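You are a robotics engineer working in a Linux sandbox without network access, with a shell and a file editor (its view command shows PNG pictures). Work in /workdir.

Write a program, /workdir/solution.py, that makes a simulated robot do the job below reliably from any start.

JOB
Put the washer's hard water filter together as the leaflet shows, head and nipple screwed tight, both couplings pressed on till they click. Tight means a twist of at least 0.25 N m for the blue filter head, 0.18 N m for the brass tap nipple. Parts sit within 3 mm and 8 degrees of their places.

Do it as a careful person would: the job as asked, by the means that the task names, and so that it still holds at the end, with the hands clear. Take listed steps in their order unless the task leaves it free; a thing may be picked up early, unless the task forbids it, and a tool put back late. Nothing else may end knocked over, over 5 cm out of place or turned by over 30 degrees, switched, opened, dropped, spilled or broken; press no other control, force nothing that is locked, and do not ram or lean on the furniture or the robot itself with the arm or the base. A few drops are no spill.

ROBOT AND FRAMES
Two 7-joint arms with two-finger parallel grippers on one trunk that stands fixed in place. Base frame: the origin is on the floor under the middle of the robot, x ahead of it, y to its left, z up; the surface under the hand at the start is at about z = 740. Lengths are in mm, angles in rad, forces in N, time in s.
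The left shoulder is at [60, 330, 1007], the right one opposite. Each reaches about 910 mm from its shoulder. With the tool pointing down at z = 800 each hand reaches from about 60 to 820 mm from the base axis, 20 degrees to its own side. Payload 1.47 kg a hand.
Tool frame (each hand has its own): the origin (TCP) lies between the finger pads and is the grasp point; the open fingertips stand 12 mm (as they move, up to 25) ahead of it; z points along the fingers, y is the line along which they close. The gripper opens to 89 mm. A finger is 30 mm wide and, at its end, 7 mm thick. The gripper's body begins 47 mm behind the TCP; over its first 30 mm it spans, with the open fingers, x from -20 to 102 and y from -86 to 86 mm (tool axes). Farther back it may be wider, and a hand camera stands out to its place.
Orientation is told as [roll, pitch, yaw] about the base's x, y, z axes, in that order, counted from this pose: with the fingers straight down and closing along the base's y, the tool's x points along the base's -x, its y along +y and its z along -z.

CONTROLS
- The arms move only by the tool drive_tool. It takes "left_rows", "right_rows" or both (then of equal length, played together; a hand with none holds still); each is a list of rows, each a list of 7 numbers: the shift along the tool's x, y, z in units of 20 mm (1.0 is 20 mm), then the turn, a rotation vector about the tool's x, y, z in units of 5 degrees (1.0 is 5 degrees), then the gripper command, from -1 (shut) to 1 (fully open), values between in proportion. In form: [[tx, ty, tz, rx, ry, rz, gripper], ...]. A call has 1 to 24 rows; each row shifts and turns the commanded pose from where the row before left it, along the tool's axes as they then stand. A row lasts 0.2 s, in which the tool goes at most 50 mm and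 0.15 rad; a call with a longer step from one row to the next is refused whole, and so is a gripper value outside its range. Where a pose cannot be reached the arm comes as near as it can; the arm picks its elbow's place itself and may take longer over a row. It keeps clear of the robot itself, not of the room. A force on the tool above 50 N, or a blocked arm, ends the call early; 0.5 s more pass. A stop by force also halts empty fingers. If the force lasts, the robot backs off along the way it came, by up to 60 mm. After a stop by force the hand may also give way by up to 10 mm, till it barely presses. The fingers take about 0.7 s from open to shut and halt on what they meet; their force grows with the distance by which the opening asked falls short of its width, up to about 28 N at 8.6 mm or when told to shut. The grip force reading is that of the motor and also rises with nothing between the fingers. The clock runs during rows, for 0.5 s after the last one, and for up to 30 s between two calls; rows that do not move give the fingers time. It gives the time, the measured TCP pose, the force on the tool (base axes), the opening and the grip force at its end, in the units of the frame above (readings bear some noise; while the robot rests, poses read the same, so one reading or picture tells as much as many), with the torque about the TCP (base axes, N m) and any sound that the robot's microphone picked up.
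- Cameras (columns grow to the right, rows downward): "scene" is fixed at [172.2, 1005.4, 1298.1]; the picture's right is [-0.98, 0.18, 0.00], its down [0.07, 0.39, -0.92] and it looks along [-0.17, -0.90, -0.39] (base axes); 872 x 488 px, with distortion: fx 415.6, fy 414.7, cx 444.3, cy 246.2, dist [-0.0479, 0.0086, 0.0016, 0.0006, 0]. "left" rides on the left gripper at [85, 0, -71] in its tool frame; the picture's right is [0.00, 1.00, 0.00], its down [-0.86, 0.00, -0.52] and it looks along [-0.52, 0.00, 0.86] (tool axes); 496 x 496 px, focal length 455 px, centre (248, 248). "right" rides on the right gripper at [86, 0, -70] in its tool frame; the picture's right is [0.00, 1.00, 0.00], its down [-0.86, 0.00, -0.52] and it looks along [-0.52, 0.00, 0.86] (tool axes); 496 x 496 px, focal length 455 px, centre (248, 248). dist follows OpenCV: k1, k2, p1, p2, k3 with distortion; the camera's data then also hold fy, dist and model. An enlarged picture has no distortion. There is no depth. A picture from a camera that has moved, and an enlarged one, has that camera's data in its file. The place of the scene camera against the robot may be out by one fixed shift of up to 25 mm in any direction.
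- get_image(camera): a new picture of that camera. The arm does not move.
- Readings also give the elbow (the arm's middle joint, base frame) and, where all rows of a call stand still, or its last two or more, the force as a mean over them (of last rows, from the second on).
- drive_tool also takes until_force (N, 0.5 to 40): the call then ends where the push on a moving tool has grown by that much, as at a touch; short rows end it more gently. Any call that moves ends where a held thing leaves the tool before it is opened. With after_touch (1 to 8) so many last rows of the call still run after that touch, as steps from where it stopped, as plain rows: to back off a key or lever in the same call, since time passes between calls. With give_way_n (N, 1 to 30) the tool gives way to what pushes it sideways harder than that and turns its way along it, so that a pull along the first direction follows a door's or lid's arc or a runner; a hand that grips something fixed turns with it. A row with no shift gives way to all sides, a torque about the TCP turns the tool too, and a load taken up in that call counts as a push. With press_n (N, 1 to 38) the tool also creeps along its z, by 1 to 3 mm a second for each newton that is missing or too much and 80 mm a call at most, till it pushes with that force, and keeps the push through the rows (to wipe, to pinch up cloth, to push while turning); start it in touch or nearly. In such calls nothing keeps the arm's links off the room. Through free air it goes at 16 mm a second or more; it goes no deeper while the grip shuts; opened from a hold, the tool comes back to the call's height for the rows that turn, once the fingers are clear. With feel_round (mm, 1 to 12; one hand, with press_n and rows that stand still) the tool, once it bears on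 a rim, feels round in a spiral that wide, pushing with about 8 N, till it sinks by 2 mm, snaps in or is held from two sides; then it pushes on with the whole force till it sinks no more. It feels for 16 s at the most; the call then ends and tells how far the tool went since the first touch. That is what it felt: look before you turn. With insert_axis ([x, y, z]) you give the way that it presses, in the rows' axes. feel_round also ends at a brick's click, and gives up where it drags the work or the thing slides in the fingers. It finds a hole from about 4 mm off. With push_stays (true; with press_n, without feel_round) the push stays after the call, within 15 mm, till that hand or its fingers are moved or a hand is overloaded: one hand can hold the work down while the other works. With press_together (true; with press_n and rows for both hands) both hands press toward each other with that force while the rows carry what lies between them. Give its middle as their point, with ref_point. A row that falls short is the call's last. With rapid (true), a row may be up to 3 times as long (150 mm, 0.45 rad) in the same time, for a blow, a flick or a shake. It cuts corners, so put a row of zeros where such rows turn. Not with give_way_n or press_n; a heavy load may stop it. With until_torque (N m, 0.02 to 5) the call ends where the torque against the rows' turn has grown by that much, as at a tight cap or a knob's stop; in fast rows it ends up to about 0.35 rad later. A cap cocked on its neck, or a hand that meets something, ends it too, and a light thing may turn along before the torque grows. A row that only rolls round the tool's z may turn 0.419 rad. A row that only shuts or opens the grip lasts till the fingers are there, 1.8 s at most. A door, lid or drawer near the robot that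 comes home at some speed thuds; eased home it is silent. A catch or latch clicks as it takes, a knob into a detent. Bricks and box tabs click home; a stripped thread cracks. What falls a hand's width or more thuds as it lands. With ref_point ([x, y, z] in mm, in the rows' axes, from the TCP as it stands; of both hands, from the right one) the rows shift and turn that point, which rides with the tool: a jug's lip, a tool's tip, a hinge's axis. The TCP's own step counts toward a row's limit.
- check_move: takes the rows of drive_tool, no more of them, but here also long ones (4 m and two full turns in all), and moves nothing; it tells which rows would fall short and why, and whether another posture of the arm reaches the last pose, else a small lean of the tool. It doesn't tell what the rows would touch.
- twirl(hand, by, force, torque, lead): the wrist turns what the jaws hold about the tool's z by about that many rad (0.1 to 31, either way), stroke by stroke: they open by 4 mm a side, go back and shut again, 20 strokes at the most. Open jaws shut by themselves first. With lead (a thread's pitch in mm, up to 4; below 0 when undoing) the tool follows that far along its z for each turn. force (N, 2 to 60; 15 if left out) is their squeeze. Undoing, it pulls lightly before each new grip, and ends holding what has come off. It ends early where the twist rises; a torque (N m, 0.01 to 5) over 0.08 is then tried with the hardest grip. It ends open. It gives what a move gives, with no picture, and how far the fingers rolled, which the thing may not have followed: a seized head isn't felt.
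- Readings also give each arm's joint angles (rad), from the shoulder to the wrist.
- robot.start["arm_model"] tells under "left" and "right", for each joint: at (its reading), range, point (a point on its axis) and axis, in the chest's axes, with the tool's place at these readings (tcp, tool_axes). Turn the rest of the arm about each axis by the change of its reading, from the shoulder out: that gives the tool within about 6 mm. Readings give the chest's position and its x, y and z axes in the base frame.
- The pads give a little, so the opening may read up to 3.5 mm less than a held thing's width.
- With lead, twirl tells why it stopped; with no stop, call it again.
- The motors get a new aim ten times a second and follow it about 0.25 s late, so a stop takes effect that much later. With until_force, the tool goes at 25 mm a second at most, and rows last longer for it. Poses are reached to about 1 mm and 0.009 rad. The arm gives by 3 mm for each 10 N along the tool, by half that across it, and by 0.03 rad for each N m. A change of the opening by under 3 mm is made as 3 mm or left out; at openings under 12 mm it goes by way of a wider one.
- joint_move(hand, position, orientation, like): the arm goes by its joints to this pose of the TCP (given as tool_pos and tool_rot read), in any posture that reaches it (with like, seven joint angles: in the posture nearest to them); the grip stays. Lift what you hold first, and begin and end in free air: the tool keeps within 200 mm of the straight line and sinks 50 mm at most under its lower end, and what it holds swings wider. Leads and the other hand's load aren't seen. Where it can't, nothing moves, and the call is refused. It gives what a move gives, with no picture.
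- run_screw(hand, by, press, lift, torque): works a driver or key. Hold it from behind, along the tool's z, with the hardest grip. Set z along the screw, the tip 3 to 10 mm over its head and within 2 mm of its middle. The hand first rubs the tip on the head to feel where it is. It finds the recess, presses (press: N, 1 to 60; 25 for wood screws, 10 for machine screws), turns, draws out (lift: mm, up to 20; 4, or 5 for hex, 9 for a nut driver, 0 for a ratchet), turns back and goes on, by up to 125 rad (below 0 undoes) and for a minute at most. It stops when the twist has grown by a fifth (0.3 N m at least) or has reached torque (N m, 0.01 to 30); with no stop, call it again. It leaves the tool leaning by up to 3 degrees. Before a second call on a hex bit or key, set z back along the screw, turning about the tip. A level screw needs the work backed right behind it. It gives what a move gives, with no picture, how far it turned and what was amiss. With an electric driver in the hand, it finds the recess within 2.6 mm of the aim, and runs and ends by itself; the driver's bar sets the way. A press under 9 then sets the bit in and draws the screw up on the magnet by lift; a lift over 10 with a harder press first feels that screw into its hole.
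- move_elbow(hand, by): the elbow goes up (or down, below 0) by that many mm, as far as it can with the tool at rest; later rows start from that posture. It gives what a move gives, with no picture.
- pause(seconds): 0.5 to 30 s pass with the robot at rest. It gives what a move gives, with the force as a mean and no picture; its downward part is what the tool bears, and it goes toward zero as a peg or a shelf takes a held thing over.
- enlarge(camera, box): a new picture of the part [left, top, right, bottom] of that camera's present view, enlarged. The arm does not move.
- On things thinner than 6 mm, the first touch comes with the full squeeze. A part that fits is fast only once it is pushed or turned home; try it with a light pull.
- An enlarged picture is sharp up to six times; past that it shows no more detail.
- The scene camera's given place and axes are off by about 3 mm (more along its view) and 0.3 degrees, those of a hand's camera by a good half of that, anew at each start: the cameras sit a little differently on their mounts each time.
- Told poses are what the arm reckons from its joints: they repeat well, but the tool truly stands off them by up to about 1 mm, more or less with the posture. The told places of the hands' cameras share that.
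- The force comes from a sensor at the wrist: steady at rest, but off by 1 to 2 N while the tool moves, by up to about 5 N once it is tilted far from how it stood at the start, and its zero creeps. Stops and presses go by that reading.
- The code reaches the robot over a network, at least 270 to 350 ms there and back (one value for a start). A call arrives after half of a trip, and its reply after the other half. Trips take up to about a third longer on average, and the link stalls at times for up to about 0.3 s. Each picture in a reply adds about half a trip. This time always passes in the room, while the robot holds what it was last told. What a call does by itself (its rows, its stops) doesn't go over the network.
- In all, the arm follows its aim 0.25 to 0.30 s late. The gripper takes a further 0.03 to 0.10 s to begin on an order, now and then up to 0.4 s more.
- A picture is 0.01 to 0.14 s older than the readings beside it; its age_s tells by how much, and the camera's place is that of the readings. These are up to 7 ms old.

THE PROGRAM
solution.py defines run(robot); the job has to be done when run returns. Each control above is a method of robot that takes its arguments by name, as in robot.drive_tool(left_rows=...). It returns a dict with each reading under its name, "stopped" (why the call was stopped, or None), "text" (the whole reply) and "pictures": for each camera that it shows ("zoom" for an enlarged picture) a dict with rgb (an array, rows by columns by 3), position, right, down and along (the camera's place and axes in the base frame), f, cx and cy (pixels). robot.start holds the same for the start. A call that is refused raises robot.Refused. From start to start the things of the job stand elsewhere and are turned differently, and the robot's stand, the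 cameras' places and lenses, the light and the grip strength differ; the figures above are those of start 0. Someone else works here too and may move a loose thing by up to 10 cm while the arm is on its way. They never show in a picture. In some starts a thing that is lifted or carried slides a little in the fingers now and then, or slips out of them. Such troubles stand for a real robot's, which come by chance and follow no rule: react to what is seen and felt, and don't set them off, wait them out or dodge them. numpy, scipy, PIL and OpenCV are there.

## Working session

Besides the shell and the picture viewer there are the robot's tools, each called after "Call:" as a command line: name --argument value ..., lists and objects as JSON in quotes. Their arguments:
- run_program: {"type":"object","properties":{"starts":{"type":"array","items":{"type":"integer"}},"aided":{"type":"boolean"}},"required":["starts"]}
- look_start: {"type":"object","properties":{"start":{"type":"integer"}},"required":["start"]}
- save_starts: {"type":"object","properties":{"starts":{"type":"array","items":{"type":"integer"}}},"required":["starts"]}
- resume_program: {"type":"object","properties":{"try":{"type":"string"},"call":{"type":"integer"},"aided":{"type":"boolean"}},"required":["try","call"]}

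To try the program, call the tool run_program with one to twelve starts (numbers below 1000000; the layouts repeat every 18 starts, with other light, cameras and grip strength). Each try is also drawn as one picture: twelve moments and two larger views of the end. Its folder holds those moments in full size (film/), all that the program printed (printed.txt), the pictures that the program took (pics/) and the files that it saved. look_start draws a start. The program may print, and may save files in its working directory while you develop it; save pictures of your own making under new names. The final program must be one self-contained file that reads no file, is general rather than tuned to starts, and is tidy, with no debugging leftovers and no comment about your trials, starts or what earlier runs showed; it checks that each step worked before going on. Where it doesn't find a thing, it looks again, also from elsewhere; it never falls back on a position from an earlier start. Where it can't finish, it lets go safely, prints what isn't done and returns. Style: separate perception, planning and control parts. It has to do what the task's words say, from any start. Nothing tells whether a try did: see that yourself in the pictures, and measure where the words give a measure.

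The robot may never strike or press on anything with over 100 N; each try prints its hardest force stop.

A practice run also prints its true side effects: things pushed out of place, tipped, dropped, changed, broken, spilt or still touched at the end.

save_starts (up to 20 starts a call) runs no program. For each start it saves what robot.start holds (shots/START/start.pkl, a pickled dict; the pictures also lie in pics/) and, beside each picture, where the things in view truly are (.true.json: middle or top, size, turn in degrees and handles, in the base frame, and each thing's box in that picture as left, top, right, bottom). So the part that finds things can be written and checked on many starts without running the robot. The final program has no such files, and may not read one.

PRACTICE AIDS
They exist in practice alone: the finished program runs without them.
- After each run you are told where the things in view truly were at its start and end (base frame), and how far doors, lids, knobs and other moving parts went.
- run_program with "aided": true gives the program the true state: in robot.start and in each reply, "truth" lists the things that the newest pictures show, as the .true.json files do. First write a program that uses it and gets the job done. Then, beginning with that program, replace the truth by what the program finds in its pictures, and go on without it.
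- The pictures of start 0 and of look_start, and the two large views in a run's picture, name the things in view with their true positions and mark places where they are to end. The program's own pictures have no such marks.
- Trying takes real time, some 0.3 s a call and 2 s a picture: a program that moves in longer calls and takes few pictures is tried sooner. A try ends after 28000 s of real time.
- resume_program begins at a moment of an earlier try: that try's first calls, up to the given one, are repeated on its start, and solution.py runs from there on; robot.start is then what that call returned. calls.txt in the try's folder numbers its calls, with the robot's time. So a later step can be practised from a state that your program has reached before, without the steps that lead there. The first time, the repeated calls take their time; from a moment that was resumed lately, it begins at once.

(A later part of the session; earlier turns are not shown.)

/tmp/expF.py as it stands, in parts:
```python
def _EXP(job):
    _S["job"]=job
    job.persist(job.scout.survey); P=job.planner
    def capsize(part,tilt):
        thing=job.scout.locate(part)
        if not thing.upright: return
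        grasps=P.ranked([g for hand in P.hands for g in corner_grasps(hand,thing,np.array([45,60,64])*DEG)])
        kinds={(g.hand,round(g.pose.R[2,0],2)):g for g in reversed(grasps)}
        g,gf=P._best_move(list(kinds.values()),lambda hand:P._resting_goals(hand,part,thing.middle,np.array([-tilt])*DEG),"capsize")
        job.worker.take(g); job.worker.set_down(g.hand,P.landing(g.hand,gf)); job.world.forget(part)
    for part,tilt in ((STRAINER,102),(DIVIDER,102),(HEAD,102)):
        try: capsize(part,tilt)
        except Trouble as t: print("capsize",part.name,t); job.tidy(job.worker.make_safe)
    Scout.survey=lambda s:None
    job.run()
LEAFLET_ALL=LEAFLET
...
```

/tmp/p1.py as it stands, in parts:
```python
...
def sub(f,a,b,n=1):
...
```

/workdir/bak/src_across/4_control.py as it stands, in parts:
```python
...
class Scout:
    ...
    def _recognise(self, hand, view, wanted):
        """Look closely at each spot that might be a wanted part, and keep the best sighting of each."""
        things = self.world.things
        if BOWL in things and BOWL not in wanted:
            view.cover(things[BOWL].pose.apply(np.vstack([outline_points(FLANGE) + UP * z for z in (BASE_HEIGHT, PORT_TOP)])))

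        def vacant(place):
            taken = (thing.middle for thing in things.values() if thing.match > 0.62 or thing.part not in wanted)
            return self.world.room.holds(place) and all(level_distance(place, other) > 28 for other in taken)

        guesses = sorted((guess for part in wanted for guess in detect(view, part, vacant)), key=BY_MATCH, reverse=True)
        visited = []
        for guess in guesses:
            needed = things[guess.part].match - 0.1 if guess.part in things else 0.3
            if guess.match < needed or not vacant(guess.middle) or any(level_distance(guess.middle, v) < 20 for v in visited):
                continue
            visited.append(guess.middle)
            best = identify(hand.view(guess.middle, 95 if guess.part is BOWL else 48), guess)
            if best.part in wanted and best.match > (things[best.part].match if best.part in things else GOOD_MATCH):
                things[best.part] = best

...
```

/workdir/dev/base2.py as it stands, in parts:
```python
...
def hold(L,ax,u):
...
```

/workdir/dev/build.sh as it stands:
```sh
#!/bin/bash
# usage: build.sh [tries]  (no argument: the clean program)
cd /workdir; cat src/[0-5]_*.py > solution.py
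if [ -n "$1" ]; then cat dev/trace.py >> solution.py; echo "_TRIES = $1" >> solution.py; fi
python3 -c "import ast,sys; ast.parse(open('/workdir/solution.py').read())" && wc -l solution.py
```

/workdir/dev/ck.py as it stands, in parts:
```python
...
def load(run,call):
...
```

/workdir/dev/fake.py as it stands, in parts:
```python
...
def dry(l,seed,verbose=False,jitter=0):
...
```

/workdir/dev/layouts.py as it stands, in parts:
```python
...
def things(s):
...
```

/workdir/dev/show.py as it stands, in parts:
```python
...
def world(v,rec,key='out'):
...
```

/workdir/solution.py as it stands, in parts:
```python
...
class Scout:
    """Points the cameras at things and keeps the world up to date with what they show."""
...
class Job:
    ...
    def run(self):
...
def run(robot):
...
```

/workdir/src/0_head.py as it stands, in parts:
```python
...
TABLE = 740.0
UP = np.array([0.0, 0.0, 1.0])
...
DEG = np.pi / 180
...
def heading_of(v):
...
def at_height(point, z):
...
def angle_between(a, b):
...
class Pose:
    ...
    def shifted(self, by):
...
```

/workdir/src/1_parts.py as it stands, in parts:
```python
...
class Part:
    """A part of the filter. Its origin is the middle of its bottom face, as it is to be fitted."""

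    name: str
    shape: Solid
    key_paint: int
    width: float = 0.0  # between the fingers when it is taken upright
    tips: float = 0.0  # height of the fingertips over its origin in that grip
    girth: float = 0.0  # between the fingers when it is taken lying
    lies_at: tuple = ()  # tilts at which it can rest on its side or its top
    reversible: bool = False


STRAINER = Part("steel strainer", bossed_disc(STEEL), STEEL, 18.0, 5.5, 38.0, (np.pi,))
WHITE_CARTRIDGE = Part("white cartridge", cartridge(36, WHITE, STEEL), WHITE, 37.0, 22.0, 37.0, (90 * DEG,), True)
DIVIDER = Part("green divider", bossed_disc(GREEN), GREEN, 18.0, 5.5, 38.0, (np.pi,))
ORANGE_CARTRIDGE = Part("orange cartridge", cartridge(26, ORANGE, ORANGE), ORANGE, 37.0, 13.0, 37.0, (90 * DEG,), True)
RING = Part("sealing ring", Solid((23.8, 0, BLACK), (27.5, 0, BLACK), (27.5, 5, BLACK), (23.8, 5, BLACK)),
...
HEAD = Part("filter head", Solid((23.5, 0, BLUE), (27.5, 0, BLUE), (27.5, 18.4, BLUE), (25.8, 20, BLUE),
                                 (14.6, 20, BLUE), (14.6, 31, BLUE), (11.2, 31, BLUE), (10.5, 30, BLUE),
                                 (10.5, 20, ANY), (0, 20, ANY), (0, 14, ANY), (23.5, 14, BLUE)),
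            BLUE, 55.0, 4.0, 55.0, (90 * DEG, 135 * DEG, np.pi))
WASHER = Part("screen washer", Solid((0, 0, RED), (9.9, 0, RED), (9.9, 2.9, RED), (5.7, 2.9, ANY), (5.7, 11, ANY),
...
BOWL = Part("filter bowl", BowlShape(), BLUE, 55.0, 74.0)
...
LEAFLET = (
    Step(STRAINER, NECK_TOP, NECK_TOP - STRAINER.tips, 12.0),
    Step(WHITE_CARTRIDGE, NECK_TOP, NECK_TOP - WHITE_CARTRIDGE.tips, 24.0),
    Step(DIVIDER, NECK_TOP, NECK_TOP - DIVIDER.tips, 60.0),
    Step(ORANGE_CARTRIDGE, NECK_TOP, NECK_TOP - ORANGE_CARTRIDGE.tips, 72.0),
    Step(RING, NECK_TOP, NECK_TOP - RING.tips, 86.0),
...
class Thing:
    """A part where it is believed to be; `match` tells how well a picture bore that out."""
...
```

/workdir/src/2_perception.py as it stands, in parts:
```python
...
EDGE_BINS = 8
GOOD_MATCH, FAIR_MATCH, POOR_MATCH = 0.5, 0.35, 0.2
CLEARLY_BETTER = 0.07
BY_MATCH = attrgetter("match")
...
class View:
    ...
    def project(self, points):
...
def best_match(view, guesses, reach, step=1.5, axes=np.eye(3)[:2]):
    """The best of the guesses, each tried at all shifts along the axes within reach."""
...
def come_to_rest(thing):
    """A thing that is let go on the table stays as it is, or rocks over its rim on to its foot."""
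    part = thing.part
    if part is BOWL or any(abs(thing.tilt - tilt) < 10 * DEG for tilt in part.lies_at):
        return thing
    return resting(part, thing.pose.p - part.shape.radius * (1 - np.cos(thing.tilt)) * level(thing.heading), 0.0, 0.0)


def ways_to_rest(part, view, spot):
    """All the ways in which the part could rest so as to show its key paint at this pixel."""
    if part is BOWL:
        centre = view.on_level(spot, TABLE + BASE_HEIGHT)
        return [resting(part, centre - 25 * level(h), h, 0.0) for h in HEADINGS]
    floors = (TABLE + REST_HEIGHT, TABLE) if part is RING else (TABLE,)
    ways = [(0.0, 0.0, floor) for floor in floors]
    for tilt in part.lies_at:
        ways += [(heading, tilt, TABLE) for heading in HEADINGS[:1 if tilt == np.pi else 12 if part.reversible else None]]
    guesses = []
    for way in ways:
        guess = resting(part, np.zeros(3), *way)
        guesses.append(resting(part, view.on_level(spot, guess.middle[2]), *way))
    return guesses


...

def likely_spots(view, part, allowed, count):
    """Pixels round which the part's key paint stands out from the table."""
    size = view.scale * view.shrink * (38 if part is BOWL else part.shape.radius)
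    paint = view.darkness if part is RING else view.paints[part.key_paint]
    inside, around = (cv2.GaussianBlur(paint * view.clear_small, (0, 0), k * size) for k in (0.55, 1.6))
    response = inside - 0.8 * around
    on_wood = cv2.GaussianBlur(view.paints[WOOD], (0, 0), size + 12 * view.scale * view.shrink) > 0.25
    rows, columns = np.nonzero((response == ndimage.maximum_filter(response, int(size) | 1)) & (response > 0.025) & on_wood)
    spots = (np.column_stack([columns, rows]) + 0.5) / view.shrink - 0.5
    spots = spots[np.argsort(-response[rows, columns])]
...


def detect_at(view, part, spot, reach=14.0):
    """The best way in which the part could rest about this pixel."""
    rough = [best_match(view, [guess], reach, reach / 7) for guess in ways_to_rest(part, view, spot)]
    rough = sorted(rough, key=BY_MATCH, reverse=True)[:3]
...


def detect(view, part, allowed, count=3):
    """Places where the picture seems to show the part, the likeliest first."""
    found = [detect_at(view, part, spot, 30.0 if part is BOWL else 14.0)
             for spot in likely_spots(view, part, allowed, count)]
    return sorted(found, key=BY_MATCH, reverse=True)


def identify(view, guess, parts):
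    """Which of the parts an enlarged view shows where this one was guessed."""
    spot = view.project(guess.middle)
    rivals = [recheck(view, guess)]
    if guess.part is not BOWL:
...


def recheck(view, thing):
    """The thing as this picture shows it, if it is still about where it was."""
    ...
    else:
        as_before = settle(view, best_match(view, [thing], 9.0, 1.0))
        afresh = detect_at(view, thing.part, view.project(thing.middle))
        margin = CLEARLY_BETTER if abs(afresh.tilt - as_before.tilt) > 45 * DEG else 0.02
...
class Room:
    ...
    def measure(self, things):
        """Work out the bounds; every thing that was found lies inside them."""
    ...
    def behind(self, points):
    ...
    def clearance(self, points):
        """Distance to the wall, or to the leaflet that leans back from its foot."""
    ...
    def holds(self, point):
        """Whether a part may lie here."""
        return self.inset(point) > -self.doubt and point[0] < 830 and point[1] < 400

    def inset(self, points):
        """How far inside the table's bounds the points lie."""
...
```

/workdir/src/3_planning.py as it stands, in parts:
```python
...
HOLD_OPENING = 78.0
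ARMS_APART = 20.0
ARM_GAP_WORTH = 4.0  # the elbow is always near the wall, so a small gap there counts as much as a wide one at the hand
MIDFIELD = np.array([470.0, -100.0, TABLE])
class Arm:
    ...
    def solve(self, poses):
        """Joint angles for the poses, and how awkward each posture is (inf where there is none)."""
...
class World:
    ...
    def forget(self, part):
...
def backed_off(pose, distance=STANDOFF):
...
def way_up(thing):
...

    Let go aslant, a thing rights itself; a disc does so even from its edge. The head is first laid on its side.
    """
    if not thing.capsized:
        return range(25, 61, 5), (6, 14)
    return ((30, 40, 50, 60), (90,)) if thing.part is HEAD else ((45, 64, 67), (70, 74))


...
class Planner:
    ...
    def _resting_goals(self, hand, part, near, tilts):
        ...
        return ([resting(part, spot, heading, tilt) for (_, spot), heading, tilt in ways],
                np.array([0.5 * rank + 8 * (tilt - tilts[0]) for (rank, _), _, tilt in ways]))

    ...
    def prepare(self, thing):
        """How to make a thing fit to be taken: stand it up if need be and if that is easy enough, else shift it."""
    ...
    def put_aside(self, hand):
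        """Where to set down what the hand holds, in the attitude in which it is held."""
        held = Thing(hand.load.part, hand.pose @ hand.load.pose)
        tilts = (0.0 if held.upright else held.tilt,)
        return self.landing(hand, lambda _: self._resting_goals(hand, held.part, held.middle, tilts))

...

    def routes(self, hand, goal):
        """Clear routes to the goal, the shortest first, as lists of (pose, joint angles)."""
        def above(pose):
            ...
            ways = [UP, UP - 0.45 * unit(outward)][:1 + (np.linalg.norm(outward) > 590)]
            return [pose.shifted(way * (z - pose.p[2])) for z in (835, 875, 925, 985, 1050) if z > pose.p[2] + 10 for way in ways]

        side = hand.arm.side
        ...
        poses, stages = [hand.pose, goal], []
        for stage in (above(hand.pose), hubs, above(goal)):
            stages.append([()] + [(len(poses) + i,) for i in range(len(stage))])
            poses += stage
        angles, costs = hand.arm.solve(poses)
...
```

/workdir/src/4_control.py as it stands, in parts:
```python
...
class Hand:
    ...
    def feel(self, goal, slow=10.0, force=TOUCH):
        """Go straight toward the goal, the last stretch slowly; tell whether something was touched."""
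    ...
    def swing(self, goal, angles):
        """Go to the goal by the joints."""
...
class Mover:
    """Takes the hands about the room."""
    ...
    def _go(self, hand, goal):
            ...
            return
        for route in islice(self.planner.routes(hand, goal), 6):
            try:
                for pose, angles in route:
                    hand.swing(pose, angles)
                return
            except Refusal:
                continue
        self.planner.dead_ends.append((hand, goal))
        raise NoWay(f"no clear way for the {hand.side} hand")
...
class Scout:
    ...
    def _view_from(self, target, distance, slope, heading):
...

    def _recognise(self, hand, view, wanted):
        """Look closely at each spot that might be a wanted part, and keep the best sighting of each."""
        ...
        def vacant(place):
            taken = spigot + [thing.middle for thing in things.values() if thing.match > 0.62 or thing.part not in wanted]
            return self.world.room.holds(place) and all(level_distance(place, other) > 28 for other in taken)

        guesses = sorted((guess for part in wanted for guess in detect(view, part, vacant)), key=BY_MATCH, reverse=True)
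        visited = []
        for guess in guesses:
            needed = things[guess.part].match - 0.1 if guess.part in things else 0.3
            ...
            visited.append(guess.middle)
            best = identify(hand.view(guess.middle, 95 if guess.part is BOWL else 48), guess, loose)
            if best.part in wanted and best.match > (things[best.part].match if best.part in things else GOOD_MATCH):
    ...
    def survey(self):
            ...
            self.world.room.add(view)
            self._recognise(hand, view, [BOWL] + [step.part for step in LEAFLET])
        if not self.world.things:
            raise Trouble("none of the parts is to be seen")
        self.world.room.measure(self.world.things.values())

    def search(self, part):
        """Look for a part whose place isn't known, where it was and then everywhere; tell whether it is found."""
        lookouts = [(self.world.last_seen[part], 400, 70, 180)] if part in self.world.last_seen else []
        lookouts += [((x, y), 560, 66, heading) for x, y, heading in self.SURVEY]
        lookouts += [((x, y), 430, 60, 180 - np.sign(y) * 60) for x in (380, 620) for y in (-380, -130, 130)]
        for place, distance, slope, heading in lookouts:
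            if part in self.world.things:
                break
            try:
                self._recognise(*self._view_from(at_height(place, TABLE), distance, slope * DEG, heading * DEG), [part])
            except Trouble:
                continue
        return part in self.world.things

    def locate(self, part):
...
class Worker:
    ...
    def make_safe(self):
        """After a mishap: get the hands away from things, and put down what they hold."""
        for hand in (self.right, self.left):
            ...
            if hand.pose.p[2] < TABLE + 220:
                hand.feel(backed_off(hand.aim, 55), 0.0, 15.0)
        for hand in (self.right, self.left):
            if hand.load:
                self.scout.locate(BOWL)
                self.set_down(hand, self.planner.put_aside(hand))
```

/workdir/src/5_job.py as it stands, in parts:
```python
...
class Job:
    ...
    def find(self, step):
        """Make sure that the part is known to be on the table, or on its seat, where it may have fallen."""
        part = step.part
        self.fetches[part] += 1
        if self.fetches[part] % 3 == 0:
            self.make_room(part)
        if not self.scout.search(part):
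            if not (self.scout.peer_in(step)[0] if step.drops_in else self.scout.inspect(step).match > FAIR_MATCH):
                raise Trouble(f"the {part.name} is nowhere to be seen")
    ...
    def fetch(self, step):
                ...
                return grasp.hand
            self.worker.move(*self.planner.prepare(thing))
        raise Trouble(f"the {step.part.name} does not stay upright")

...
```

```bash
cd /workdir; grep -h "REFUSED" runs/0{39,40,41}_*/log.txt | sed -E 's/^ *[0-9]+ +[0-9.]+ REFUSED //' | sed -E 's/\[[^]]*\] *([a-z].*)$/\1/' | sort | uniq -c | sort -rn | head -24 | cut -c1-150; grep -h -B2 -A3 "REFUSED" runs/041_start240/log.txt | cut -c1-130 | head -30
```

```text
      6 joint_move left [ 260.6 -236.9 1050. ] [  0.2 -11.9 -15.2] it found no way there; nothing moved
      5 joint_move right [278.7 214.4 953.3] [  0.  -23.9 -20.5] it found no way there; nothing moved
      5 joint_move right [250.6 242.1 933.1] [  0.  -23.8 -34.8] it found no way there; nothing moved
      4 joint_move right [ 593.5 -248.7  803.8] [  0.  -30.4 -60. ] it found no way there; nothing moved
      4 joint_move right [ 592.7 -247.4  800.7] [ -0.  -36.5 -60. ] it found no way there; nothing moved
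      3 joint_move right [ 586.6 -408.6  801.4] [   0.   -29.8 -120. ] it found no way there; nothing moved
      3 joint_move right [ 586.3 -409.   801. ] [   0.  -30. -120.] it found no way there; nothing moved
      3 joint_move right [ 507.1 -212.4  800.4] [  0.  -35.5 120. ] it found no way there; nothing moved
      3 joint_move right [ 507.  -212.2  800.4] [  0.  -35.5 120. ] it found no way there; nothing moved
      3 joint_move right [ 448.7 -195.   803.6] [  0.  -36.1 120. ] it found no way there; nothing moved
      3 joint_move right [ 448.6 -194.9  804.4] [  0.  -36.5 120. ] it found no way there; nothing moved
      3 joint_move left [ 326.8 -126.2  875. ] [   0.   55. -152.] it found no way there; nothing moved
      2 joint_move right [ 430. -200. 1060.] [   0.     0.  -162.8] it found no way there; nothing moved
      2 joint_move left [483.8 -69.4 798.3] [   0.    61.8 -150. ] it found no way there; nothing moved
      2 joint_move left [423.6 -89.5 835. ] [   0.    53.2 -150. ] it found no way there; nothing moved
      2 joint_move left [423.6 -89.5 801.5] [   0.    53.2 -150. ] it found no way there; nothing moved
      1 joint_move right [451.1  -4.6 875. ] [  0.   55.8 120. ] it found no way there; nothing moved
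      1 joint_move right [451.1  -4.6 835. ] [  0.   55.8 120. ] it found no way there; nothing moved
      1 joint_move right [451.1  -4.6 799.1] [  0.   55.8 120. ] it found no way there; nothing moved
      1 joint_move right [451.1  -4.5 875. ] [  0.   53.7 120. ] it found no way there; nothing moved
      1 joint_move right [451.1  -4.5 835. ] [  0.   53.7 120. ] it found no way there; nothing moved
      1 joint_move right [451.1  -4.5 801.5] [  0.   53.7 120. ] it found no way there; nothing moved
      1 joint_move right [450.6  -3.7 875. ] [ -0.   56.8 120. ] it found no way there; nothing moved
      1 joint_move right [450.6  -3.7 835. ] [ -0.   56.8 120. ] it found no way there; nothing moved
 356  835.4   fit_in_hand p97 grey coupling m0.55 at [ 453.7 -359.   780.1] tilt 99.5 h29 moved [-0.5 -0.3  0. ] err [-0.3 -1.   0
 356  835.4 SET_DOWN right grey coupling@[ 560.  -360.   765.5] t14 h-90
 356  835.4 REFUSED joint_move right [ 560.  -341.7  835. ] [ 0.  55.7 90. ] [ 0.3  0.5  0.   1.9 -0.9  1.3  2.5] it found no way 
 356  835.4 REFUSED joint_move right [ 560.  -341.7  875. ] [ 0.  55.7 90. ] [ 0.3  0.5  0.   1.9 -0.9  1.4  2.4] it found no way 
 357  838.0     R joint [457.2, -357.0, 834.9] h29 l30 dq0.01 F [0.8, 0.3, 0.1] T [-0.04, 0.07, 0.01] o 25.8 
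 357  838.0 REFUSED joint_move right [ 560.  -341.7  799.7] [ 0.  55.7 90. ] [ 0.3  0.6  0.   1.9 -1.   1.3  2.5] it found no way 
 358  842.7     R joint [560.3, -341.7, 924.9] h-90 l56 dq0.03 F [1.3, 0.4, 0.2] T [-0.01, 0.12, -0.14] o 25.8 
 359  844.0     R joint [560.1, -342.4, 800.3] h-90 l56 dq0.05 F [1.5, 0.2, 0.6] T [0.04, 0.13, -0.16] o 25.8 
 360  847.3     R rows13 g15 f3.5 [560.4, -341.3, 771.4] h-90 l56 F [1.1, 0.4, 0.9] T [0.0, 0.1, -0.1] o 25.8 stopped in row 11 
```

```bash
cd /workdir; cat /tmp/p1.py; cat > /tmp/e1.py <<'E'
exec(open('/tmp/p1.py').read())
# parts: separate the ways to lie from the ways to land
sub(P,'''    lies_at: tuple = ()  # tilts at which it can rest on its side or its top
    reversible: bool = False
''','''    lies_at: tuple = ()  # tilts at which it can rest on its side
    lands_at: tuple = ()  # tilts at which it can rest on its top, as after a fall
    reversible: bool = False
''')
sub(P,'STEEL, 18.0, 5.5, 38.0, (np.pi,))','STEEL, 18.0, 5.5, 38.0, (), (np.pi,))')
sub(P,'GREEN, 18.0, 5.5, 38.0, (np.pi,))','GREEN, 18.0, 5.5, 38.0, (), (np.pi,))')
sub(P,'37.0, 22.0, 37.0, (90 * DEG,), True)','37.0, 22.0, 37.0, (90 * DEG,), (), True)')
sub(P,'37.0, 13.0, 37.0, (90 * DEG,), True)','37.0, 13.0, 37.0, (90 * DEG,), (), True)')
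sub(P,'(90 * DEG, 135 * DEG, np.pi))','(90 * DEG,), (132 * DEG, np.pi))')
sub(V,'''for tilt in part.lies_at):
        return thing''','''for tilt in part.lies_at + part.lands_at):
        return thing''')
sub(V,'def ways_to_rest(part, view, spot):','def ways_to_rest(part, view, spot, fallen):')
sub(V,'''    for tilt in part.lies_at:
        ways +=''','''    for tilt in part.lies_at + part.lands_at * fallen:
        ways +=''')
sub(V,'''def detect_at(view, part, spot, reach=14.0):
    """The best way in which the part could rest about this pixel."""
    rough = [best_match(view, [guess], reach, reach / 7) for guess in ways_to_rest(part, view, spot)]''','''def detect_at(view, part, spot, fallen=False):
    """The best way in which the part could rest about this pixel."""
    reach = 30.0 if part is BOWL else 14.0
    rough = [best_match(view, [guess], reach, reach / 7) for guess in ways_to_rest(part, view, spot, fallen)]''')
sub(V,'''def detect(view, part, allowed, count=3):
    """Places where the picture seems to show the part, the likeliest first."""
    found = [detect_at(view, part, spot, 30.0 if part is BOWL else 14.0)
             for spot in likely_spots(view, part, allowed, count)]
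    return sorted(found, key=BY_MATCH, reverse=True)
''','''def detect(view, part, allowed, fallen):
    """Places where the picture seems to show the part."""
    return [detect_at(view, part, spot, fallen) for spot in likely_spots(view, part, allowed)]
''')
sub(V,'def likely_spots(view, part, allowed, count):','def likely_spots(view, part, allowed, count=3):')
sub(V,'def identify(view, guess, parts):','def identify(view, guess, parts, fallen):')
sub(V,'rivals = [recheck(view, guess)]','rivals = [recheck(view, guess, fallen)]')
sub(V,'def recheck(view, thing):','def recheck(view, thing, fallen=True):')
sub(V,'afresh = detect_at(view, thing.part, view.project(thing.middle))','afresh = detect_at(view, thing.part, view.project(thing.middle), fallen)')
sub(V,'''        return self.inset(point) > -self.doubt and point[0] < 830 and point[1] < 400''','''        return self.inset(point) > -self.doubt and point[0] < min(self.behind(point) - 8, 830) and point[1] < 400''')
sub(V,'GOOD_MATCH, FAIR_MATCH, POOR_MATCH = 0.5, 0.35, 0.2','SURE_MATCH, GOOD_MATCH, FAIR_MATCH, POOR_MATCH = 0.62, 0.5, 0.35, 0.2')
# scout
sub(C,'def _recognise(self, hand, view, wanted):','def _recognise(self, hand, view, wanted, fallen):')
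sub(C,'thing.match > 0.62 or','thing.match > SURE_MATCH or')
sub(C,'''        guesses = sorted((guess for part in wanted for guess in detect(view, part, vacant)), key=BY_MATCH, reverse=True)
        visited = []
        for guess in guesses:''','''        guesses = [guess for part in wanted for guess in detect(view, part, vacant, fallen)]
        visited = []
        for guess in sorted(guesses, key=BY_MATCH, reverse=True):''')
sub(C,'48), guess, loose)','48), guess, loose, fallen)')
sub(C,'[BOWL] + [step.part for step in LEAFLET])','[BOWL] + [step.part for step in LEAFLET], fallen=False)')
sub(C,'''        self.world.room.measure(self.world.things.values())
''','''        self.world.room.measure(self.world.things.values())
        self.world.things = {part: thing for part, thing in self.world.things.items() if self.world.room.holds(thing.middle)}
''')
sub(C,'''        lookouts = [(self.world.last_seen[part], 400, 70, 180)] if part in self.world.last_seen else []
''','''        things = self.world.things
        if part in things:
            return True
        lookouts = [(self.world.last_seen[part], 400, 70, 180)] if part in self.world.last_seen else []
''')
sub(C,'''        for place, distance, slope, heading in lookouts:
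            if part in self.world.things:
                break
            try:
                self._recognise(*self._view_from(at_height(place, TABLE), distance, slope * DEG, heading * DEG), [part])
            except Trouble:
                continue
        return part in self.world.things
''','''        for looks, (place, distance, slope, heading) in enumerate(lookouts):
            with suppress(Trouble):
                hand, view = self._view_from(at_height(place, TABLE), distance, slope * DEG, heading * DEG)
                self._recognise(hand, view, [part], fallen=True)
            if part in things and (things[part].match > SURE_MATCH or looks >= len(self.SURVEY)):
                break
        return part in things
''')
# routes: higher after a refusal
sub(L,'''    def routes(self, hand, goal):
        """Clear routes to the goal, the shortest first, as lists of (pose, joint angles)."""''','''    def routes(self, hand, goal, height):
        """Clear routes to the goal that cross over at this height or more, the shortest first, as lists of (pose, joint angles)."""''')
sub(L,'''            return [pose.shifted(way * (z - pose.p[2])) for z in (835, 875, 925, 985, 1050) if z > pose.p[2] + 10 for way in ways]
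''','''            return [pose.shifted(way * (z - pose.p[2])) for z in CROSSING_HEIGHTS if z > pose.p[2] + 10 and z >= height for way in ways]
''')
sub(L,'''        for stage in (above(hand.pose), hubs, above(goal)):
            stages.append([()] + [(len(poses) + i,) for i in range(len(stage))])
''','''        for stage, needless in ((above(hand.pose), hand.pose.p[2] + 10 >= height), (hubs, True), (above(goal), goal.p[2] + 10 >= height)):
            stages.append([()] * bool(needless) + [(len(poses) + i,) for i in range(len(stage))])
''')
sub(L,'ARMS_APART = 20.0\n','CROSSING_HEIGHTS = (835, 875, 925, 985, 1050)\nARMS_APART = 20.0\n')
sub(C,'''        for route in islice(self.planner.routes(hand, goal), 6):
            try:
                for pose, angles in route:
                    hand.swing(pose, angles)
                return
            except Refusal:
                continue
''','''        for height in (TABLE, *CROSSING_HEIGHTS[1:]):
            for route in islice(self.planner.routes(hand, goal, height), 3):
                with suppress(Refusal):
                    for pose, angles in route:
                        hand.swing(pose, angles)
                    return
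''')
sub(L,'''    Let go aslant, a thing rights itself; a disc does so even from its edge. The head is first laid on its side.
    """
    if not thing.capsized:
        return range(25, 61, 5), (6, 14)
    return ((30, 40, 50, 60), (90,)) if thing.part is HEAD else ((45, 64, 67), (70, 74))
''','''    Let go aslant, a thing rights itself; a disc does so even from its edge. The head takes two turns from its top.
    """
    if not thing.capsized:
        return range(25, 61, 5), (6, 14)
    if thing.part is not HEAD:
        return (45, 64, 67), (70, 74)
    return ((10, 20, 30, 40), (132,)) if thing.tilt > 160 * DEG else ((30, 40, 50, 60), (36, 44))
''')
E
python3 /tmp/e1.py; grep -n "detect\|identify" dev/*.py | cut -c1-140
```

```text
import re
def sub(f,a,b,n=1):
    s=open(f).read(); assert s.count(a)>=1,(f,a); assert n==0 or s.count(a)==n,(f,a,s.count(a)); open(f,'w').write(s.replace(a,b))
H,P,V,L,C,J=[f'/workdir/src/{x}.py' for x in '0_head 1_parts 2_perception 3_planning 4_control 5_job'.split()]
dev/ab.py:7:    v=review(run,r,F); o=globals()[fn](v,unflat(r["thing"]),*(r["args"] if fn!="identify" else [[s.part for s in LEAFLET]]))
dev/t1.py:11:            for t in detect(v,part,lambda p:230<p[0]<790 and -530<p[1]<300):
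dev/trace.py:59:        _S["fits"].append(dict(view.rec, fn=name, thing=_flat(thing), args=() if name == "identify" else a, out=_flat(out), 
dev/trace.py:62:for _n in ("identify", "recheck", "fit_landmark", "fit_in_hand", "fit_height", "fit_ring"): _wrapfit(_n)
```

```bash
cd /workdir; grep -n "TROUBLE" runs/047_start1/log.txt | head -4; n=$(grep -n "TROUBLE" runs/047_start1/log.txt | sed -n 2p | cut -d: -f1); sed -n "$((n-22)),$((n+14))p" runs/047_start1/log.txt | cut -c1-150
```

```text
95:  84  189.6 TROUBLE Replan 
117:  95  207.5 TROUBLE NoWay no clear way for the left hand
147: 111  233.6 TROUBLE NoWay no clear way for the left hand
149: 111  233.6 TROUBLE NoWay no way to put the steel strainer down
  84  189.6 TROUBLE Replan 
  84  189.6 FIT steel strainer
  84  189.6 STATION_BOWL
  84  189.6 TAKE left steel strainer cost 12.5
  85  192.4     L joint [508.7, 286.6, 801.4] h-120 l64 dq0.01 F [-0.2, 0.5, 0.1] T [-0.02, 0.0, 0.05] o 56.0 
  86  192.4   recheck p30 steel strainer m0.48 at [466.5 215.7 746. ] tilt 180.0 h-0 moved [-1.9 -0.5 -0. ] err [-190.5  355.7    0. ] true tilt 0
  87  194.0     L rows1 g56 [499.9, 274.3, 794.8] h-120 l64 F [0.6, 0.3, 0.2] T [0.01, 0.03, -0.06] o 56.0 
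  88  197.9     L rows10 g56 f5 [473.3, 226.8, 768.3] h-120 l64 F [0.3, 0.2, 0.0] T [-0.01, 0.03, -0.03] o 56.0 
  89  199.1     L rows1 g27 [473.3, 227.0, 768.3] h-120 l64 F [0.2, 0.4, 0.3] T [-0.02, 0.04, -0.02] o 36.8 
  90  200.6     L rows3 g27 [473.1, 227.3, 796.5] h-120 l64 F [0.4, 0.3, -0.2] T [-0.03, 0.04, -0.04] o 36.8 
  91  200.6   fit_in_hand p31 steel strainer m0.25 at [465.9 215.5 773.7] tilt 179.9 h60 moved [-0.3 -0.5  0. ] err [-191.1  355.5   27.7] true tilt 0
  91  200.6 SET_DOWN left steel strainer@[540.  180.  759.9] t74 h-120
  92  202.4     L joint [472.9, 227.7, 835.2] h-120 l64 dq0.03 F [0.1, 0.4, -0.3] T [-0.05, 0.03, 0.01] o 36.8 
  92  202.4 REFUSED joint_move left [552.6 201.9 795. ] [   0.  -42. -120.] [-0.   0.6  0.   1.7  0.7  1.3  0.7] it found no way there; nothing moved
  92  202.4 REFUSED joint_move left [552.6 201.9 835. ] [   0.  -42. -120.] [-0.   0.6  0.   1.7  0.6  1.3  0.7] it found no way there; nothing moved
  93  204.2     L joint [473.1, 227.7, 874.7] h-120 l64 dq0.04 F [0.5, 0.1, -0.1] T [0.0, 0.03, -0.05] o 36.8 
  93  204.2 REFUSED joint_move left [552.6 201.9 795. ] [   0.  -42. -120.] [-0.   0.6  0.   1.7  0.7  1.3  0.7] it found no way there; nothing moved
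  94  205.7     L joint [473.0, 227.4, 925.2] h-120 l64 dq0.00 F [0.2, 0.1, -0.2] T [-0.01, 0.02, -0.03] o 36.8 
  94  205.7 REFUSED joint_move left [552.6 201.9 795. ] [   0.  -42. -120.] [-0.   0.6  0.   1.7  0.7  1.3  0.7] it found no way there; nothing moved
  94  205.7 REFUSED joint_move left [552.6 201.9 875. ] [   0.  -42. -120.] [-0.   0.5  0.   1.7  0.6  1.4  0.8] it found no way there; nothing moved
  95  207.5     L joint [472.8, 227.5, 985.5] h-120 l64 dq0.01 F [0.5, 0.3, 0.1] T [0.0, 0.03, -0.04] o 36.8 
  95  207.5 REFUSED joint_move left [552.6 201.9 795. ] [   0.  -42. -120.] [-0.   0.6  0.   1.7  0.7  1.3  0.7] it found no way there; nothing moved
  95  207.5 TROUBLE NoWay no clear way for the left hand
  95  207.5 MAKE_SAFE
  95  207.5 SET_DOWN left steel strainer@[540. 180. 746.] t180 h60
  96  209.7     L joint [546.6, 191.9, 796.5] h-120 l64 dq0.01 F [-0.1, 0.5, 0.2] T [0.01, -0.03, 0.04] o 36.8 
  97  212.0     L rows13 g27 f3.5 [547.8, 191.8, 773.5] h-120 l64 F [0.2, 0.9, 1.4] T [0.0, -0.04, 0.02] o 36.8 stopped in row 6 (
  98  213.3     L rows1 g55 [547.3, 192.0, 773.5] h-120 l64 F [-0.3, 0.7, 0.6] T [-0.03, -0.02, 0.05] o 54.8 
  99  215.5     L rows7 g55 [580.6, 250.3, 806.2] h-120 l64 F [0.0, -0.1, 0.2] T [0.02, -0.01, -0.02] o 54.8 
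  99  215.5 FIT steel strainer
  99  215.5 MAKE_ROOM steel strainer
  99  215.5 STATION_BOWL
  99  215.5 TAKE left steel strainer cost 12.2
 100  217.5     L joint [580.4, 249.1, 801.3] h-120 l64 dq0.01 F [0.4, 0.2, 0.1] T [0.0, 0.02, -0.03] o 54.8 
 101  218.6     L rows1 g56 [580.4, 249.2, 801.6] h-120 l64 F [0.3, 0.1, 0.3] T [0.02, 0.01, -0.03] o 54.8 
 102  218.6   recheck p32 steel strainer m0.49 at [537.2 182.  746. ] tilt 180.0 h60 moved [-2.8  2.  -0. ] 
 103  220.2     L rows1 g56 [570.6, 240.8, 794.5] h-120 l64 F [0.2, 0.4, 0.5] T [0.04, -0.01, -0.01] o 54.8 
```

```bash
cd /workdir; cat > /tmp/e2.py <<'E'
exec(open('/tmp/p1.py').read())
sub(P,'(90 * DEG,), (132 * DEG, np.pi))','(), (132 * DEG, np.pi))')
sub(L,'0.5 * rank + 8 * (tilt - tilts[0])','0.5 * rank + 8 * abs(tilt - tilts[0])')
sub(L,'''        """Where to set down what the hand holds, in the attitude in which it is held."""
        held = Thing(hand.load.part, hand.pose @ hand.load.pose)
        tilts = (0.0 if held.upright else held.tilt,)
''','''        """Where to set down what the hand holds, if need be in another attitude than it is held in."""
        held = Thing(hand.load.part, hand.pose @ hand.load.pose)
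        tilts = list(dict.fromkeys((0.0 if held.upright else held.tilt, 0.0, *held.part.lies_at, *held.part.lands_at)))
''')
sub(C,'''                hand.feel(backed_off(hand.aim, 55), 0.0, 15.0)
        for hand in (self.right, self.left):
''','''                hand.feel(backed_off(hand.aim, 55), 0.0, 15.0)
        self.unload()

    def unload(self):
        for hand in (self.right, self.left):
''')
sub(C,'''        """After a mishap: get the hands away from things, and put down what they hold."""''','''        """After a mishap: get the hands away from things, and put down what they still hold."""''')
sub(J,'''        part = step.part
        self.scout.locate(BOWL)
        if part not in self.world.fitted:
            self.find(step)
''','''        part = step.part
        self.worker.unload()
        self.scout.locate(BOWL)
        if part not in self.world.fitted:
            self.find(step)
''')
sub(J,'''            self.worker.move(*self.planner.prepare(thing))
''','''            try:
                move = self.planner.prepare(thing)
            except NoWay:
                self.world.forget(step.part)
                raise
            self.worker.move(*move)
''')
E
python3 /tmp/e2.py; cat dev/moved.py; cat dev/fake.py; cat dev/ab.py
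```

```text
"""can the planner still take a part that has been moved? moved.py layouts seed n"""
__name__='x'; exec(open('/workdir/dev/fake.py').read())
def setup(l,rng):
    rob=Fake(l); job=Job(rob); W=job.world
    for n,t in truth(l).items():
        if n in TN:
            p=TN[n]; c=np.array(t['centre'])
            W.things[p]=resting(p,c-20*level(t['yaw']*DEG),t['yaw']*DEG,0) if p is BOWL else resting(p,c,rng.uniform(-np.pi,np.pi)*(t['tilt']>30),t['tilt']*DEG,753. if p is RING else TABLE)
    r=W.room; r.near,r.wall,r.back,r.clutter=ROOMS[l]
    return job
def displaced(W,p,rng):
    t=W.things[p]
    for _ in range(200):
        d=level(rng.uniform(0,7))*rng.uniform(50,100)
        n=replace(t,pose=t.pose.shifted(d))
        if p is RING: n=resting(RING,n.middle,0,0)
        posts=W.posts([p]); 
        if p is RING: posts=np.vstack([posts,[*t.middle[:2],36,753]])
        own=np.array(W.posts_of(n))
        gap=(np.linalg.norm(own[:,None,:2]-posts[:,:2],axis=2)-posts[:,2]-own[:,2:3]).min()
        if gap>5 and (W.room.inset(np.column_stack([own[:,:2],own[:,3]]))-own[:,2]).min()>5: return n,gap
    return t,99
def describe(W,t,gap): 
    m=t.middle; r=W.room
    return f"{t.part.name} at {m} t{t.tilt/DEG:.0f} h{t.heading/DEG:.0f} wall {m[1]-r.wall:.0f} near {m[0]-r.near:.0f} back {r.behind(m)-m[0]:.0f} gap {gap:.0f}"
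if sys.argv[0].endswith('moved.py'):
  bad=tot=0; t0=time.time()
  for l in eval(sys.argv[1]):
    rng=np.random.default_rng(int(sys.argv[2])*100+l); job=setup(l,rng); W=job.world; P=job.planner
    for step in (None,)+LEAFLET:
        p=step.part if step else BOWL; t=W.things[p]
        for k in range(int(sys.argv[3])):
            W.things[p],gap=displaced(W,p,rng); n=W.things[p]; tot+=1
            try:
                if p is BOWL: P.move_to_station()
                elif not (n.tilt<.5 and P.grasp_to_fit(n,step)): P.prepare(n)
            except NoWay as e: bad+=1; print(l,describe(W,n,gap),flush=True)
            W.things[p]=t
        if p is BOWL:
            mv=P.move_to_station()
            if mv:
                g,gf=mv; goals,c=P._landings(g.hand,g.load,g.opening,gf); W.things[BOWL]=goals[int(np.argmin(c))]
        else:
            if p is RING: W.rest=t.middle
            del W.things[p]; W.fitted[p]=step.home
  print('failed',bad,'of',tot,f'{time.time()-t0:.0f}s')
"""kinematic dry run of the job's planning, with true places in place of pictures"""
import pickle,sys,json,glob,time
for f in sorted(glob.glob('/workdir/src/[0-5]_*.py')): exec(compile(open(f).read(),f,'exec'))
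np.set_printoptions(precision=0,suppress=True,linewidth=200)
TN={'steel strainer':STRAINER,'white pleated cartridge':WHITE_CARTRIDGE,'green divider':DIVIDER,'orange descaler cartridge':ORANGE_CARTRIDGE,'black sealing ring':RING,'blue filter head':HEAD,'red screen washer':WASHER,'brass tap nipple':NIPPLE,'yellow hose coupling':YELLOW_COUPLING,'grey hose coupling':GREY_COUPLING,'clear filter bowl':BOWL}
ROOMS=pickle.load(open('/workdir/dev/rooms.pkl','rb'))
def truth(l):
    T={}
    for f in glob.glob(f'/workdir/shots/{l}/pics/*.true.json'):
        for t in json.load(open(f))['things']: T[t['name']]=t
    for d in glob.glob('/workdir/runs/016_*'):
        if int(d[-2:])%18==l:
            for t in json.load(open(d+'/truth.json')): T.update(t)
    return T
class Fake:
    class Refused(Exception): pass
    def __init__(s,l):
        s.start=pickle.load(open(f'/workdir/shots/{l}/start.pkl','rb')); s.r=dict(s.start); s.n=0
    def put(s,side,pose,q):
        s.r=dict(s.r); s.r[side+'_tool_pos']=pose.p; s.r[side+'_tool_rot']=Rotation.from_matrix(pose.R@TOOL_DOWN).as_euler('xyz'); s.r[side+'_joint angles']=q; s.r['stopped']=None; s.r['text']='click'; return s.r
    def joint_move(s,hand,position,orientation,like):
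        s.n+=1; return s.put(hand,Pose(np.array(position),Rotation.from_euler('xyz',orientation).as_matrix()@TOOL_DOWN),like)
    def pause(s,**k): return s.r
    def twirl(s,**k): s.r=dict(s.r,text='rose to the torque'); return s.r
    def drive_tool(s,**k):
        side='left' if 'left_rows' in k else 'right'; h=s.hands[side=='right']; p=h.aim
        for r in k[side+'_rows']:
            assert np.linalg.norm(r[:3])*20<=50 and np.linalg.norm(r[3:6])*5*DEG<=.15
            p=p@Pose(np.array(r[:3])*20,turn(np.array(r[3:6])*5*DEG))
        q,c=h.arm.solve([p])
        if not np.isfinite(c[0]): print('   unreachable row',side,p.p)
        w=(r[6]+1)*44.5; o=s.r[side+'_opening']; s.put(side,p,q[0])
        s.r[side+'_opening']=max(w,s.w.get(side,0)) if w<o else w
        if 'until_torque' in k: s.r['stopped']='torque'
        return s.r
def dry(l,seed,verbose=False,jitter=0):
    rng=np.random.default_rng(seed); rob=Fake(l); job=Job(rob); rob.hands=job.planner.hands; rob.w={}; W=job.world; notes=[]
    def survey():
        for x,y,h in Scout.SURVEY: job.scout._view_from(np.array([x,y,TABLE]),560,66*DEG,h*DEG)
        for n,t in truth(l).items():
            if n in TN:
                p=TN[n]; c=np.array(t['centre'])
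                W.things[p]=resting(p,c-20*level(t['yaw']*DEG),t['yaw']*DEG,0) if p is BOWL else resting(p,c,rng.uniform(-np.pi,np.pi)*(t['tilt']>30),t['tilt']*DEG,753. if p is RING else TABLE)
        P=np.array([t.middle for t in W.things.values()]); r=W.room
        r.near,r.wall,r.back,r.clutter=ROOMS.get(l,(P[:,0].min()-45,P[:,1].min()-70,r.back*0+P[:,0].max()+55,[]))
        for p in list(W.things):
            if jitter and p is not RING and rng.random()<jitter:
                for _ in range(50):
                    d=level(rng.uniform(0,7))*rng.uniform(30,100); t=W.things[p]
                    if W.room_at((t.middle+d)[None],[p])[0]>(70 if p is BOWL else 40) and min(level_distance(t.middle+d,h.arm.shoulder) for h in rob.hands)<700: W.things[p]=replace(t,pose=t.pose.shifted(d)); break
    job.scout.survey=survey
    Hand.view=lambda *a,**k:None
    job.scout.search=lambda p:True; globals()['paint_share']=lambda *a:0.; globals()['shows_paint']=globals()['shows_ribs']=lambda *a:True
    job.scout.confirm=lambda h,p:W.things[p]
    job.scout.sight_landmark=lambda h,p=None:(None,W.landmark(p))
    job.scout.sight_load=lambda h:None
    globals()['fit_height']=lambda v,t,lo,hi:replace(W.seat(t.part,W.fitted[t.part]),match=1.); globals()['fit_ring']=lambda v,t:replace(t,match=1.)
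    Lens.calibrate=lambda s,x:setattr(s,'calibrated',True)
    co=getattr(Hand,'_co',Hand.close_on); Hand._co=co
    def close_on(s,w): rob.w[s.side]=w; return co(s,w)
    Hand.close_on=close_on
    tk=job.worker.take
    def take(g):
        t=W.things[g.load.part]; notes.append(f"{g.load.part.name.split()[0][:4] if g.load.part not in(HEAD,BOWL) else g.load.part.name[7:]}:{g.hand.side[0]}{angle_between(-g.pose.z,UP)/DEG:.0f}/{g.cost:.0f}"); tk(g)
    job.worker.take=take
    job.TRIES=2; t0=time.time()
    import io,contextlib
    o=io.StringIO()
    with contextlib.redirect_stdout(o): job.run()
    b=W.things[BOWL]
    print(l,'OK ' if len(job.done)==10 else 'FAIL',f'{time.time()-t0:.0f}s jm{rob.n} st{b.pose.p[:2]}{b.heading/DEG:.0f}',' '.join(notes),'' if o.getvalue().startswith('The filter') else '\n   '+o.getvalue().replace('\n',' | '),flush=True)
    return job
if __name__=='__main__':
    for l in eval(sys.argv[1]):
        if all(n in truth(l) for n in TN): dry(l,int(sys.argv[2]) if len(sys.argv)>2 else 0,jitter=float(sys.argv[3]) if len(sys.argv)>3 else 0)
        else: print(l,'missing',[n for n in TN if n not in truth(l)])
"""ab.py 'filter expr' runs...: rerun recorded fits with the current source"""
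exec(open('/workdir/dev/stats.py').read().rsplit("if __name__",1)[0])
S=defaultdict(list)
for run,F,r in recs(sys.argv[2:]):
    name,fn,old=r['out'][0],r['fn'],r['out'][3]
    if not r['truth'] or not eval(sys.argv[1]): continue
    v=review(run,r,F); o=globals()[fn](v,unflat(r["thing"]),*(r["args"] if fn!="identify" else [[s.part for s in LEAFLET]]))
    e0,e=err_of(v,r,unflat(r['out'])),err_of(v,r,o)
    if np.linalg.norm(e0)>5 or o.part.name!=name:
        print('  other',run[-11:],r['pic'],fn,name,f'{old:.2f} ->',o.part.name,f'{o.match:.2f}',e0.round(1),e.round(1)); continue
    S[name,fn,'up' if r['truth']['tilt']<30 else 'ly'].append((round(o.match,2),run[-2:],r['pic'],old,np.linalg.norm(e0),np.linalg.norm(e)))
for k in sorted(S):
    v=sorted(S[k]); a=np.array([x[3:] for x in v])
    print(*k,len(v),f'med {np.median(a[:,0]):.2f}->',v[len(v)//2][0],f'min {a[:,0].min():.2f}->',' '.join(f'{x[0]}/{x[1]}p{x[2]}' for x in v[:3]),f'err {a[:,1].mean():.2f}/{a[:,1].max():.1f} -> {a[:,2].mean():.2f}/{a[:,2].max():.1f}')
```

```bash
cd /workdir; nproc; sed -i 's/else \[\[s.part for s in LEAFLET\]\]))/else [[s.part for s in LEAFLET],False]))/' dev/ab.py; export OMP_NUM_THREADS=1 OPENBLAS_NUM_THREADS=1; (timeout 560 python3 dev/fake.py "range(9)" 3 > /tmp/f1.txt 2>&1 &  timeout 560 python3 dev/fake.py "range(9,18)" 3 > /tmp/f2.txt 2>&1 & timeout 560 python3 dev/ab.py 'fn=="recheck" and name in ("steel strainer","green divider","filter head")' '039_*' '040_*' '041_*' > /tmp/f3.txt 2>&1 & wait); cat /tmp/f1.txt /tmp/f2.txt | cut -c1-75; cat /tmp/f3.txt
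```

```text
2
0 OK  20s jm91 st[520.  60.]75 bowl:r0/5 stee:l0/0 whit:r0/4 gree:l6/6 oran
1 OK  14s jm81 st[420. -40.]75 bowl:l0/3 stee:r0/0 whit:l0/2 gree:r6/5 oran
2 FAIL 13s jm73 st[440. 120.]75 bowl:r0/5 stee:r0/1 whit:r0/1 gree:r0/1 ora
   Trying again: no clear way for the left hand. | Trying again: no clear w
3 OK  12s jm88 st[360.  20.]75 bowl:r0/8 stee:r0/2 whit:r0/0 gree:r0/1 oran
4 OK  13s jm80 st[540.  60.]75 bowl:r0/7 stee:r0/0 whit:r0/2 gree:r0/0 oran
5 OK  9s jm85 st[520.  20.]75 bowl:r0/7 stee:l0/0 whit:l0/2 gree:l0/1 oran:
6 OK  9s jm89 st[480.  40.]75 bowl:r0/5 stee:l0/1 whit:r0/0 gree:l0/1 oran:
7 OK  12s jm91 st[440. -60.]75 bowl:r0/5 stee:l0/1 whit:l0/0 gree:r0/1 oran
8 OK  11s jm87 st[ 500. -120.]75 bowl:l0/5 stee:r0/0 whit:r0/0 gree:r0/2 or
9 OK  17s jm86 st[380. 180.]75 bowl:r0/8 stee:r0/2 whit:l0/1 gree:r0/3 oran
10 OK  15s jm95 st[ 440. -140.]75 bowl:l0/9 stee:r0/0 whit:l0/1 gree:l0/2 o
11 OK  12s jm86 st[420.  40.]75 bowl:r0/7 stee:l12/10 whit:r0/1 gree:l0/1 o
12 OK  13s jm88 st[440. 140.]75 bowl:r0/6 stee:l0/0 whit:r0/0 gree:l0/1 ora
13 OK  14s jm89 st[400. 120.]75 bowl:r0/5 stee:l0/0 whit:r0/0 gree:r0/3 ora
14 OK  9s jm86 st[440.  80.]75 bowl:l0/4 stee:r0/4 whit:l0/2 gree:l0/1 oran
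15 OK  8s jm83 st[440.  80.]75 bowl:r0/4 stee:l0/1 whit:l0/1 gree:l0/2 oran
16 OK  9s jm89 st[340. 180.]75 bowl:r0/6 stee:l6/4 whit:r0/1 gree:l0/3 oran
17 OK  10s jm87 st[440. -40.]75 bowl:l0/3 stee:l0/2 whit:r0/0 gree:r0/0 ora
  other 39_start213 32 recheck steel strainer 0.01 -> steel strainer 0.01 [-88.9   7.5  -0. ] [-88.9   7.5  -0. ]
  other 39_start214 44 recheck green divider 0.00 -> green divider 0.00 [-30.7  93.8  -0. ] [-30.7  93.8  -0. ]
  other 41_start239 34 recheck steel strainer 0.00 -> steel strainer 0.00 [-54.5  17.9  -0. ] [-54.5  17.9  -0. ]
  other 41_start242 33 recheck steel strainer 0.00 -> steel strainer 0.00 [-57.2   0.7  -0. ] [-57.2   0.7  -0. ]
  other 41_start246 73 recheck filter head 0.16 -> filter head 0.17 [-10.1  41.3  12.5] [-11.9  39.4   7.4]
filter head recheck up 37 med 0.81-> 0.81 min 0.78-> 0.78/12p60 0.78/16p58 0.78/30p59 err 0.83/1.3 -> 0.83/1.3
green divider recheck up 38 med 0.85-> 0.85 min 0.79-> 0.79/24p36 0.79/25p46 0.8/43p44 err 0.76/1.9 -> 0.76/1.9
steel strainer recheck up 41 med 0.76-> 0.76 min 0.64-> 0.64/42p27 0.64/42p36 0.66/24p26 err 0.93/2.3 -> 0.93/2.3
```

```bash
cd /workdir; grep -A1 "^2 " /tmp/f1.txt; cat > /tmp/q2.py <<'E'
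__name__='x'; exec(open('/workdir/dev/fake.py').read())
_go=Mover._go
def go(self,hand,goal):
    try: return _go(self,hand,goal)
    except NoWay:
        import traceback; print([f.name for f in traceback.extract_stack()][-6:],file=sys.stderr)
        P=self.planner; a,c=hand.arm.solve([hand.pose,goal])
        print(hand.side,hand.pose.p,heading_of(hand.pose.R[:,0])/DEG,angle_between(-hand.pose.z,UP)/DEG,'->',goal.p,heading_of(goal.R[:,0])/DEG,angle_between(-goal.z,UP)/DEG,c,hand.load and hand.load.part.name,P.clearance(hand,a,hand.opening,load=hand.load,ignore=[hand.load.part] if hand.load else ()),a/DEG,file=sys.stderr); raise
Mover._go=go
dry(2,3)
E
python3 /tmp/q2.py 2>&1 | cut -c1-260
```

```text
2 FAIL 13s jm73 st[440. 120.]75 bowl:r0/5 stee:r0/1 whit:r0/1 gree:r0/1 oran:l0/0 seal:l0/0 head:r0/0 scre:l0/0 tap:r60/5 tap:l0/0 yell:r35/4 yell:r0/2 grey:l55/4 grey:l35/5 
   Trying again: no clear way for the left hand. | Trying again: no clear way for the left hand. | Giving up: too many tries. | Not fitted: grey coupling. | 
['fetch', 'move', 'take', 'take', 'travel', 'go']
left [ 260.  530. 1080.] -50.00000000000001 0.0 -> [ 340. -136.  812.] 40.92192717170523 55.000000000000014 [0. 0.] None [273.  33.] [[-45. -38.   0. 132.   0.  87. -95.]
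 [ 77.  46.   0.  87. -46.  84. 139.]]
['fetch', 'move', 'take', 'take', 'travel', 'go']
left [ 260.  530. 1080.] -50.00000000000001 0.0 -> [ 357. -121.  832.] -139.07807282829475 35.0 [0. 0.] None [273.  11.] [[-45. -38.   0. 132.   0.  87. -95.]
 [ 69.  32.   0. 100. -36.  67. -50.]]
2 FAIL 11s jm73 st[440. 120.]75 bowl:r0/5 stee:r0/1 whit:r0/1 gree:r0/1 oran:l0/0 seal:l0/0 head:r0/0 scre:l0/0 tap:r60/5 tap:l0/0 yell:r35/4 yell:r0/2 grey:l55/4 grey:l35/5 
   Trying again: no clear way for the left hand. | Trying again: no clear way for the left hand. | Giving up: too many tries. | Not fitted: grey coupling. | 
```

```bash
cd /workdir; sed -i 's/job.TRIES=2;/job.TRIES=6;/' dev/fake.py; export OMP_NUM_THREADS=1 OPENBLAS_NUM_THREADS=1; python3 dev/fake.py "[2]" 3 | cut -c1-330; (nohup python3 dev/moved.py "range(18)" 1 4 > /tmp/mv.txt 2>&1 &) ; dev/build.sh 12; cat /tmp/expF.py >> solution.py; python3 - <<'E'
s=open('/workdir/solution.py').read()
s=s.replace("    Scout.survey=lambda s:None\n    job.run()","    job.dead_ends=[]; Scout.survey=lambda s:None\n    job.run()")
open('/workdir/solution.py','w').write(s)
E
```

```text
2 OK  14s jm85 st[440. 120.]75 bowl:r0/5 stee:r0/1 whit:r0/1 gree:r0/1 oran:l0/0 seal:l0/0 head:r0/0 scre:l0/0 tap:r60/5 tap:l0/0 yell:r35/4 yell:r0/2 grey:l55/4 grey:l35/5 grey:l10/3 grey:l55/4 grey:l12/13 
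   Trying again: no clear way for the left hand. | Trying again: no clear way for the left hand. | The filter is put together. | 
2411 solution.py
```

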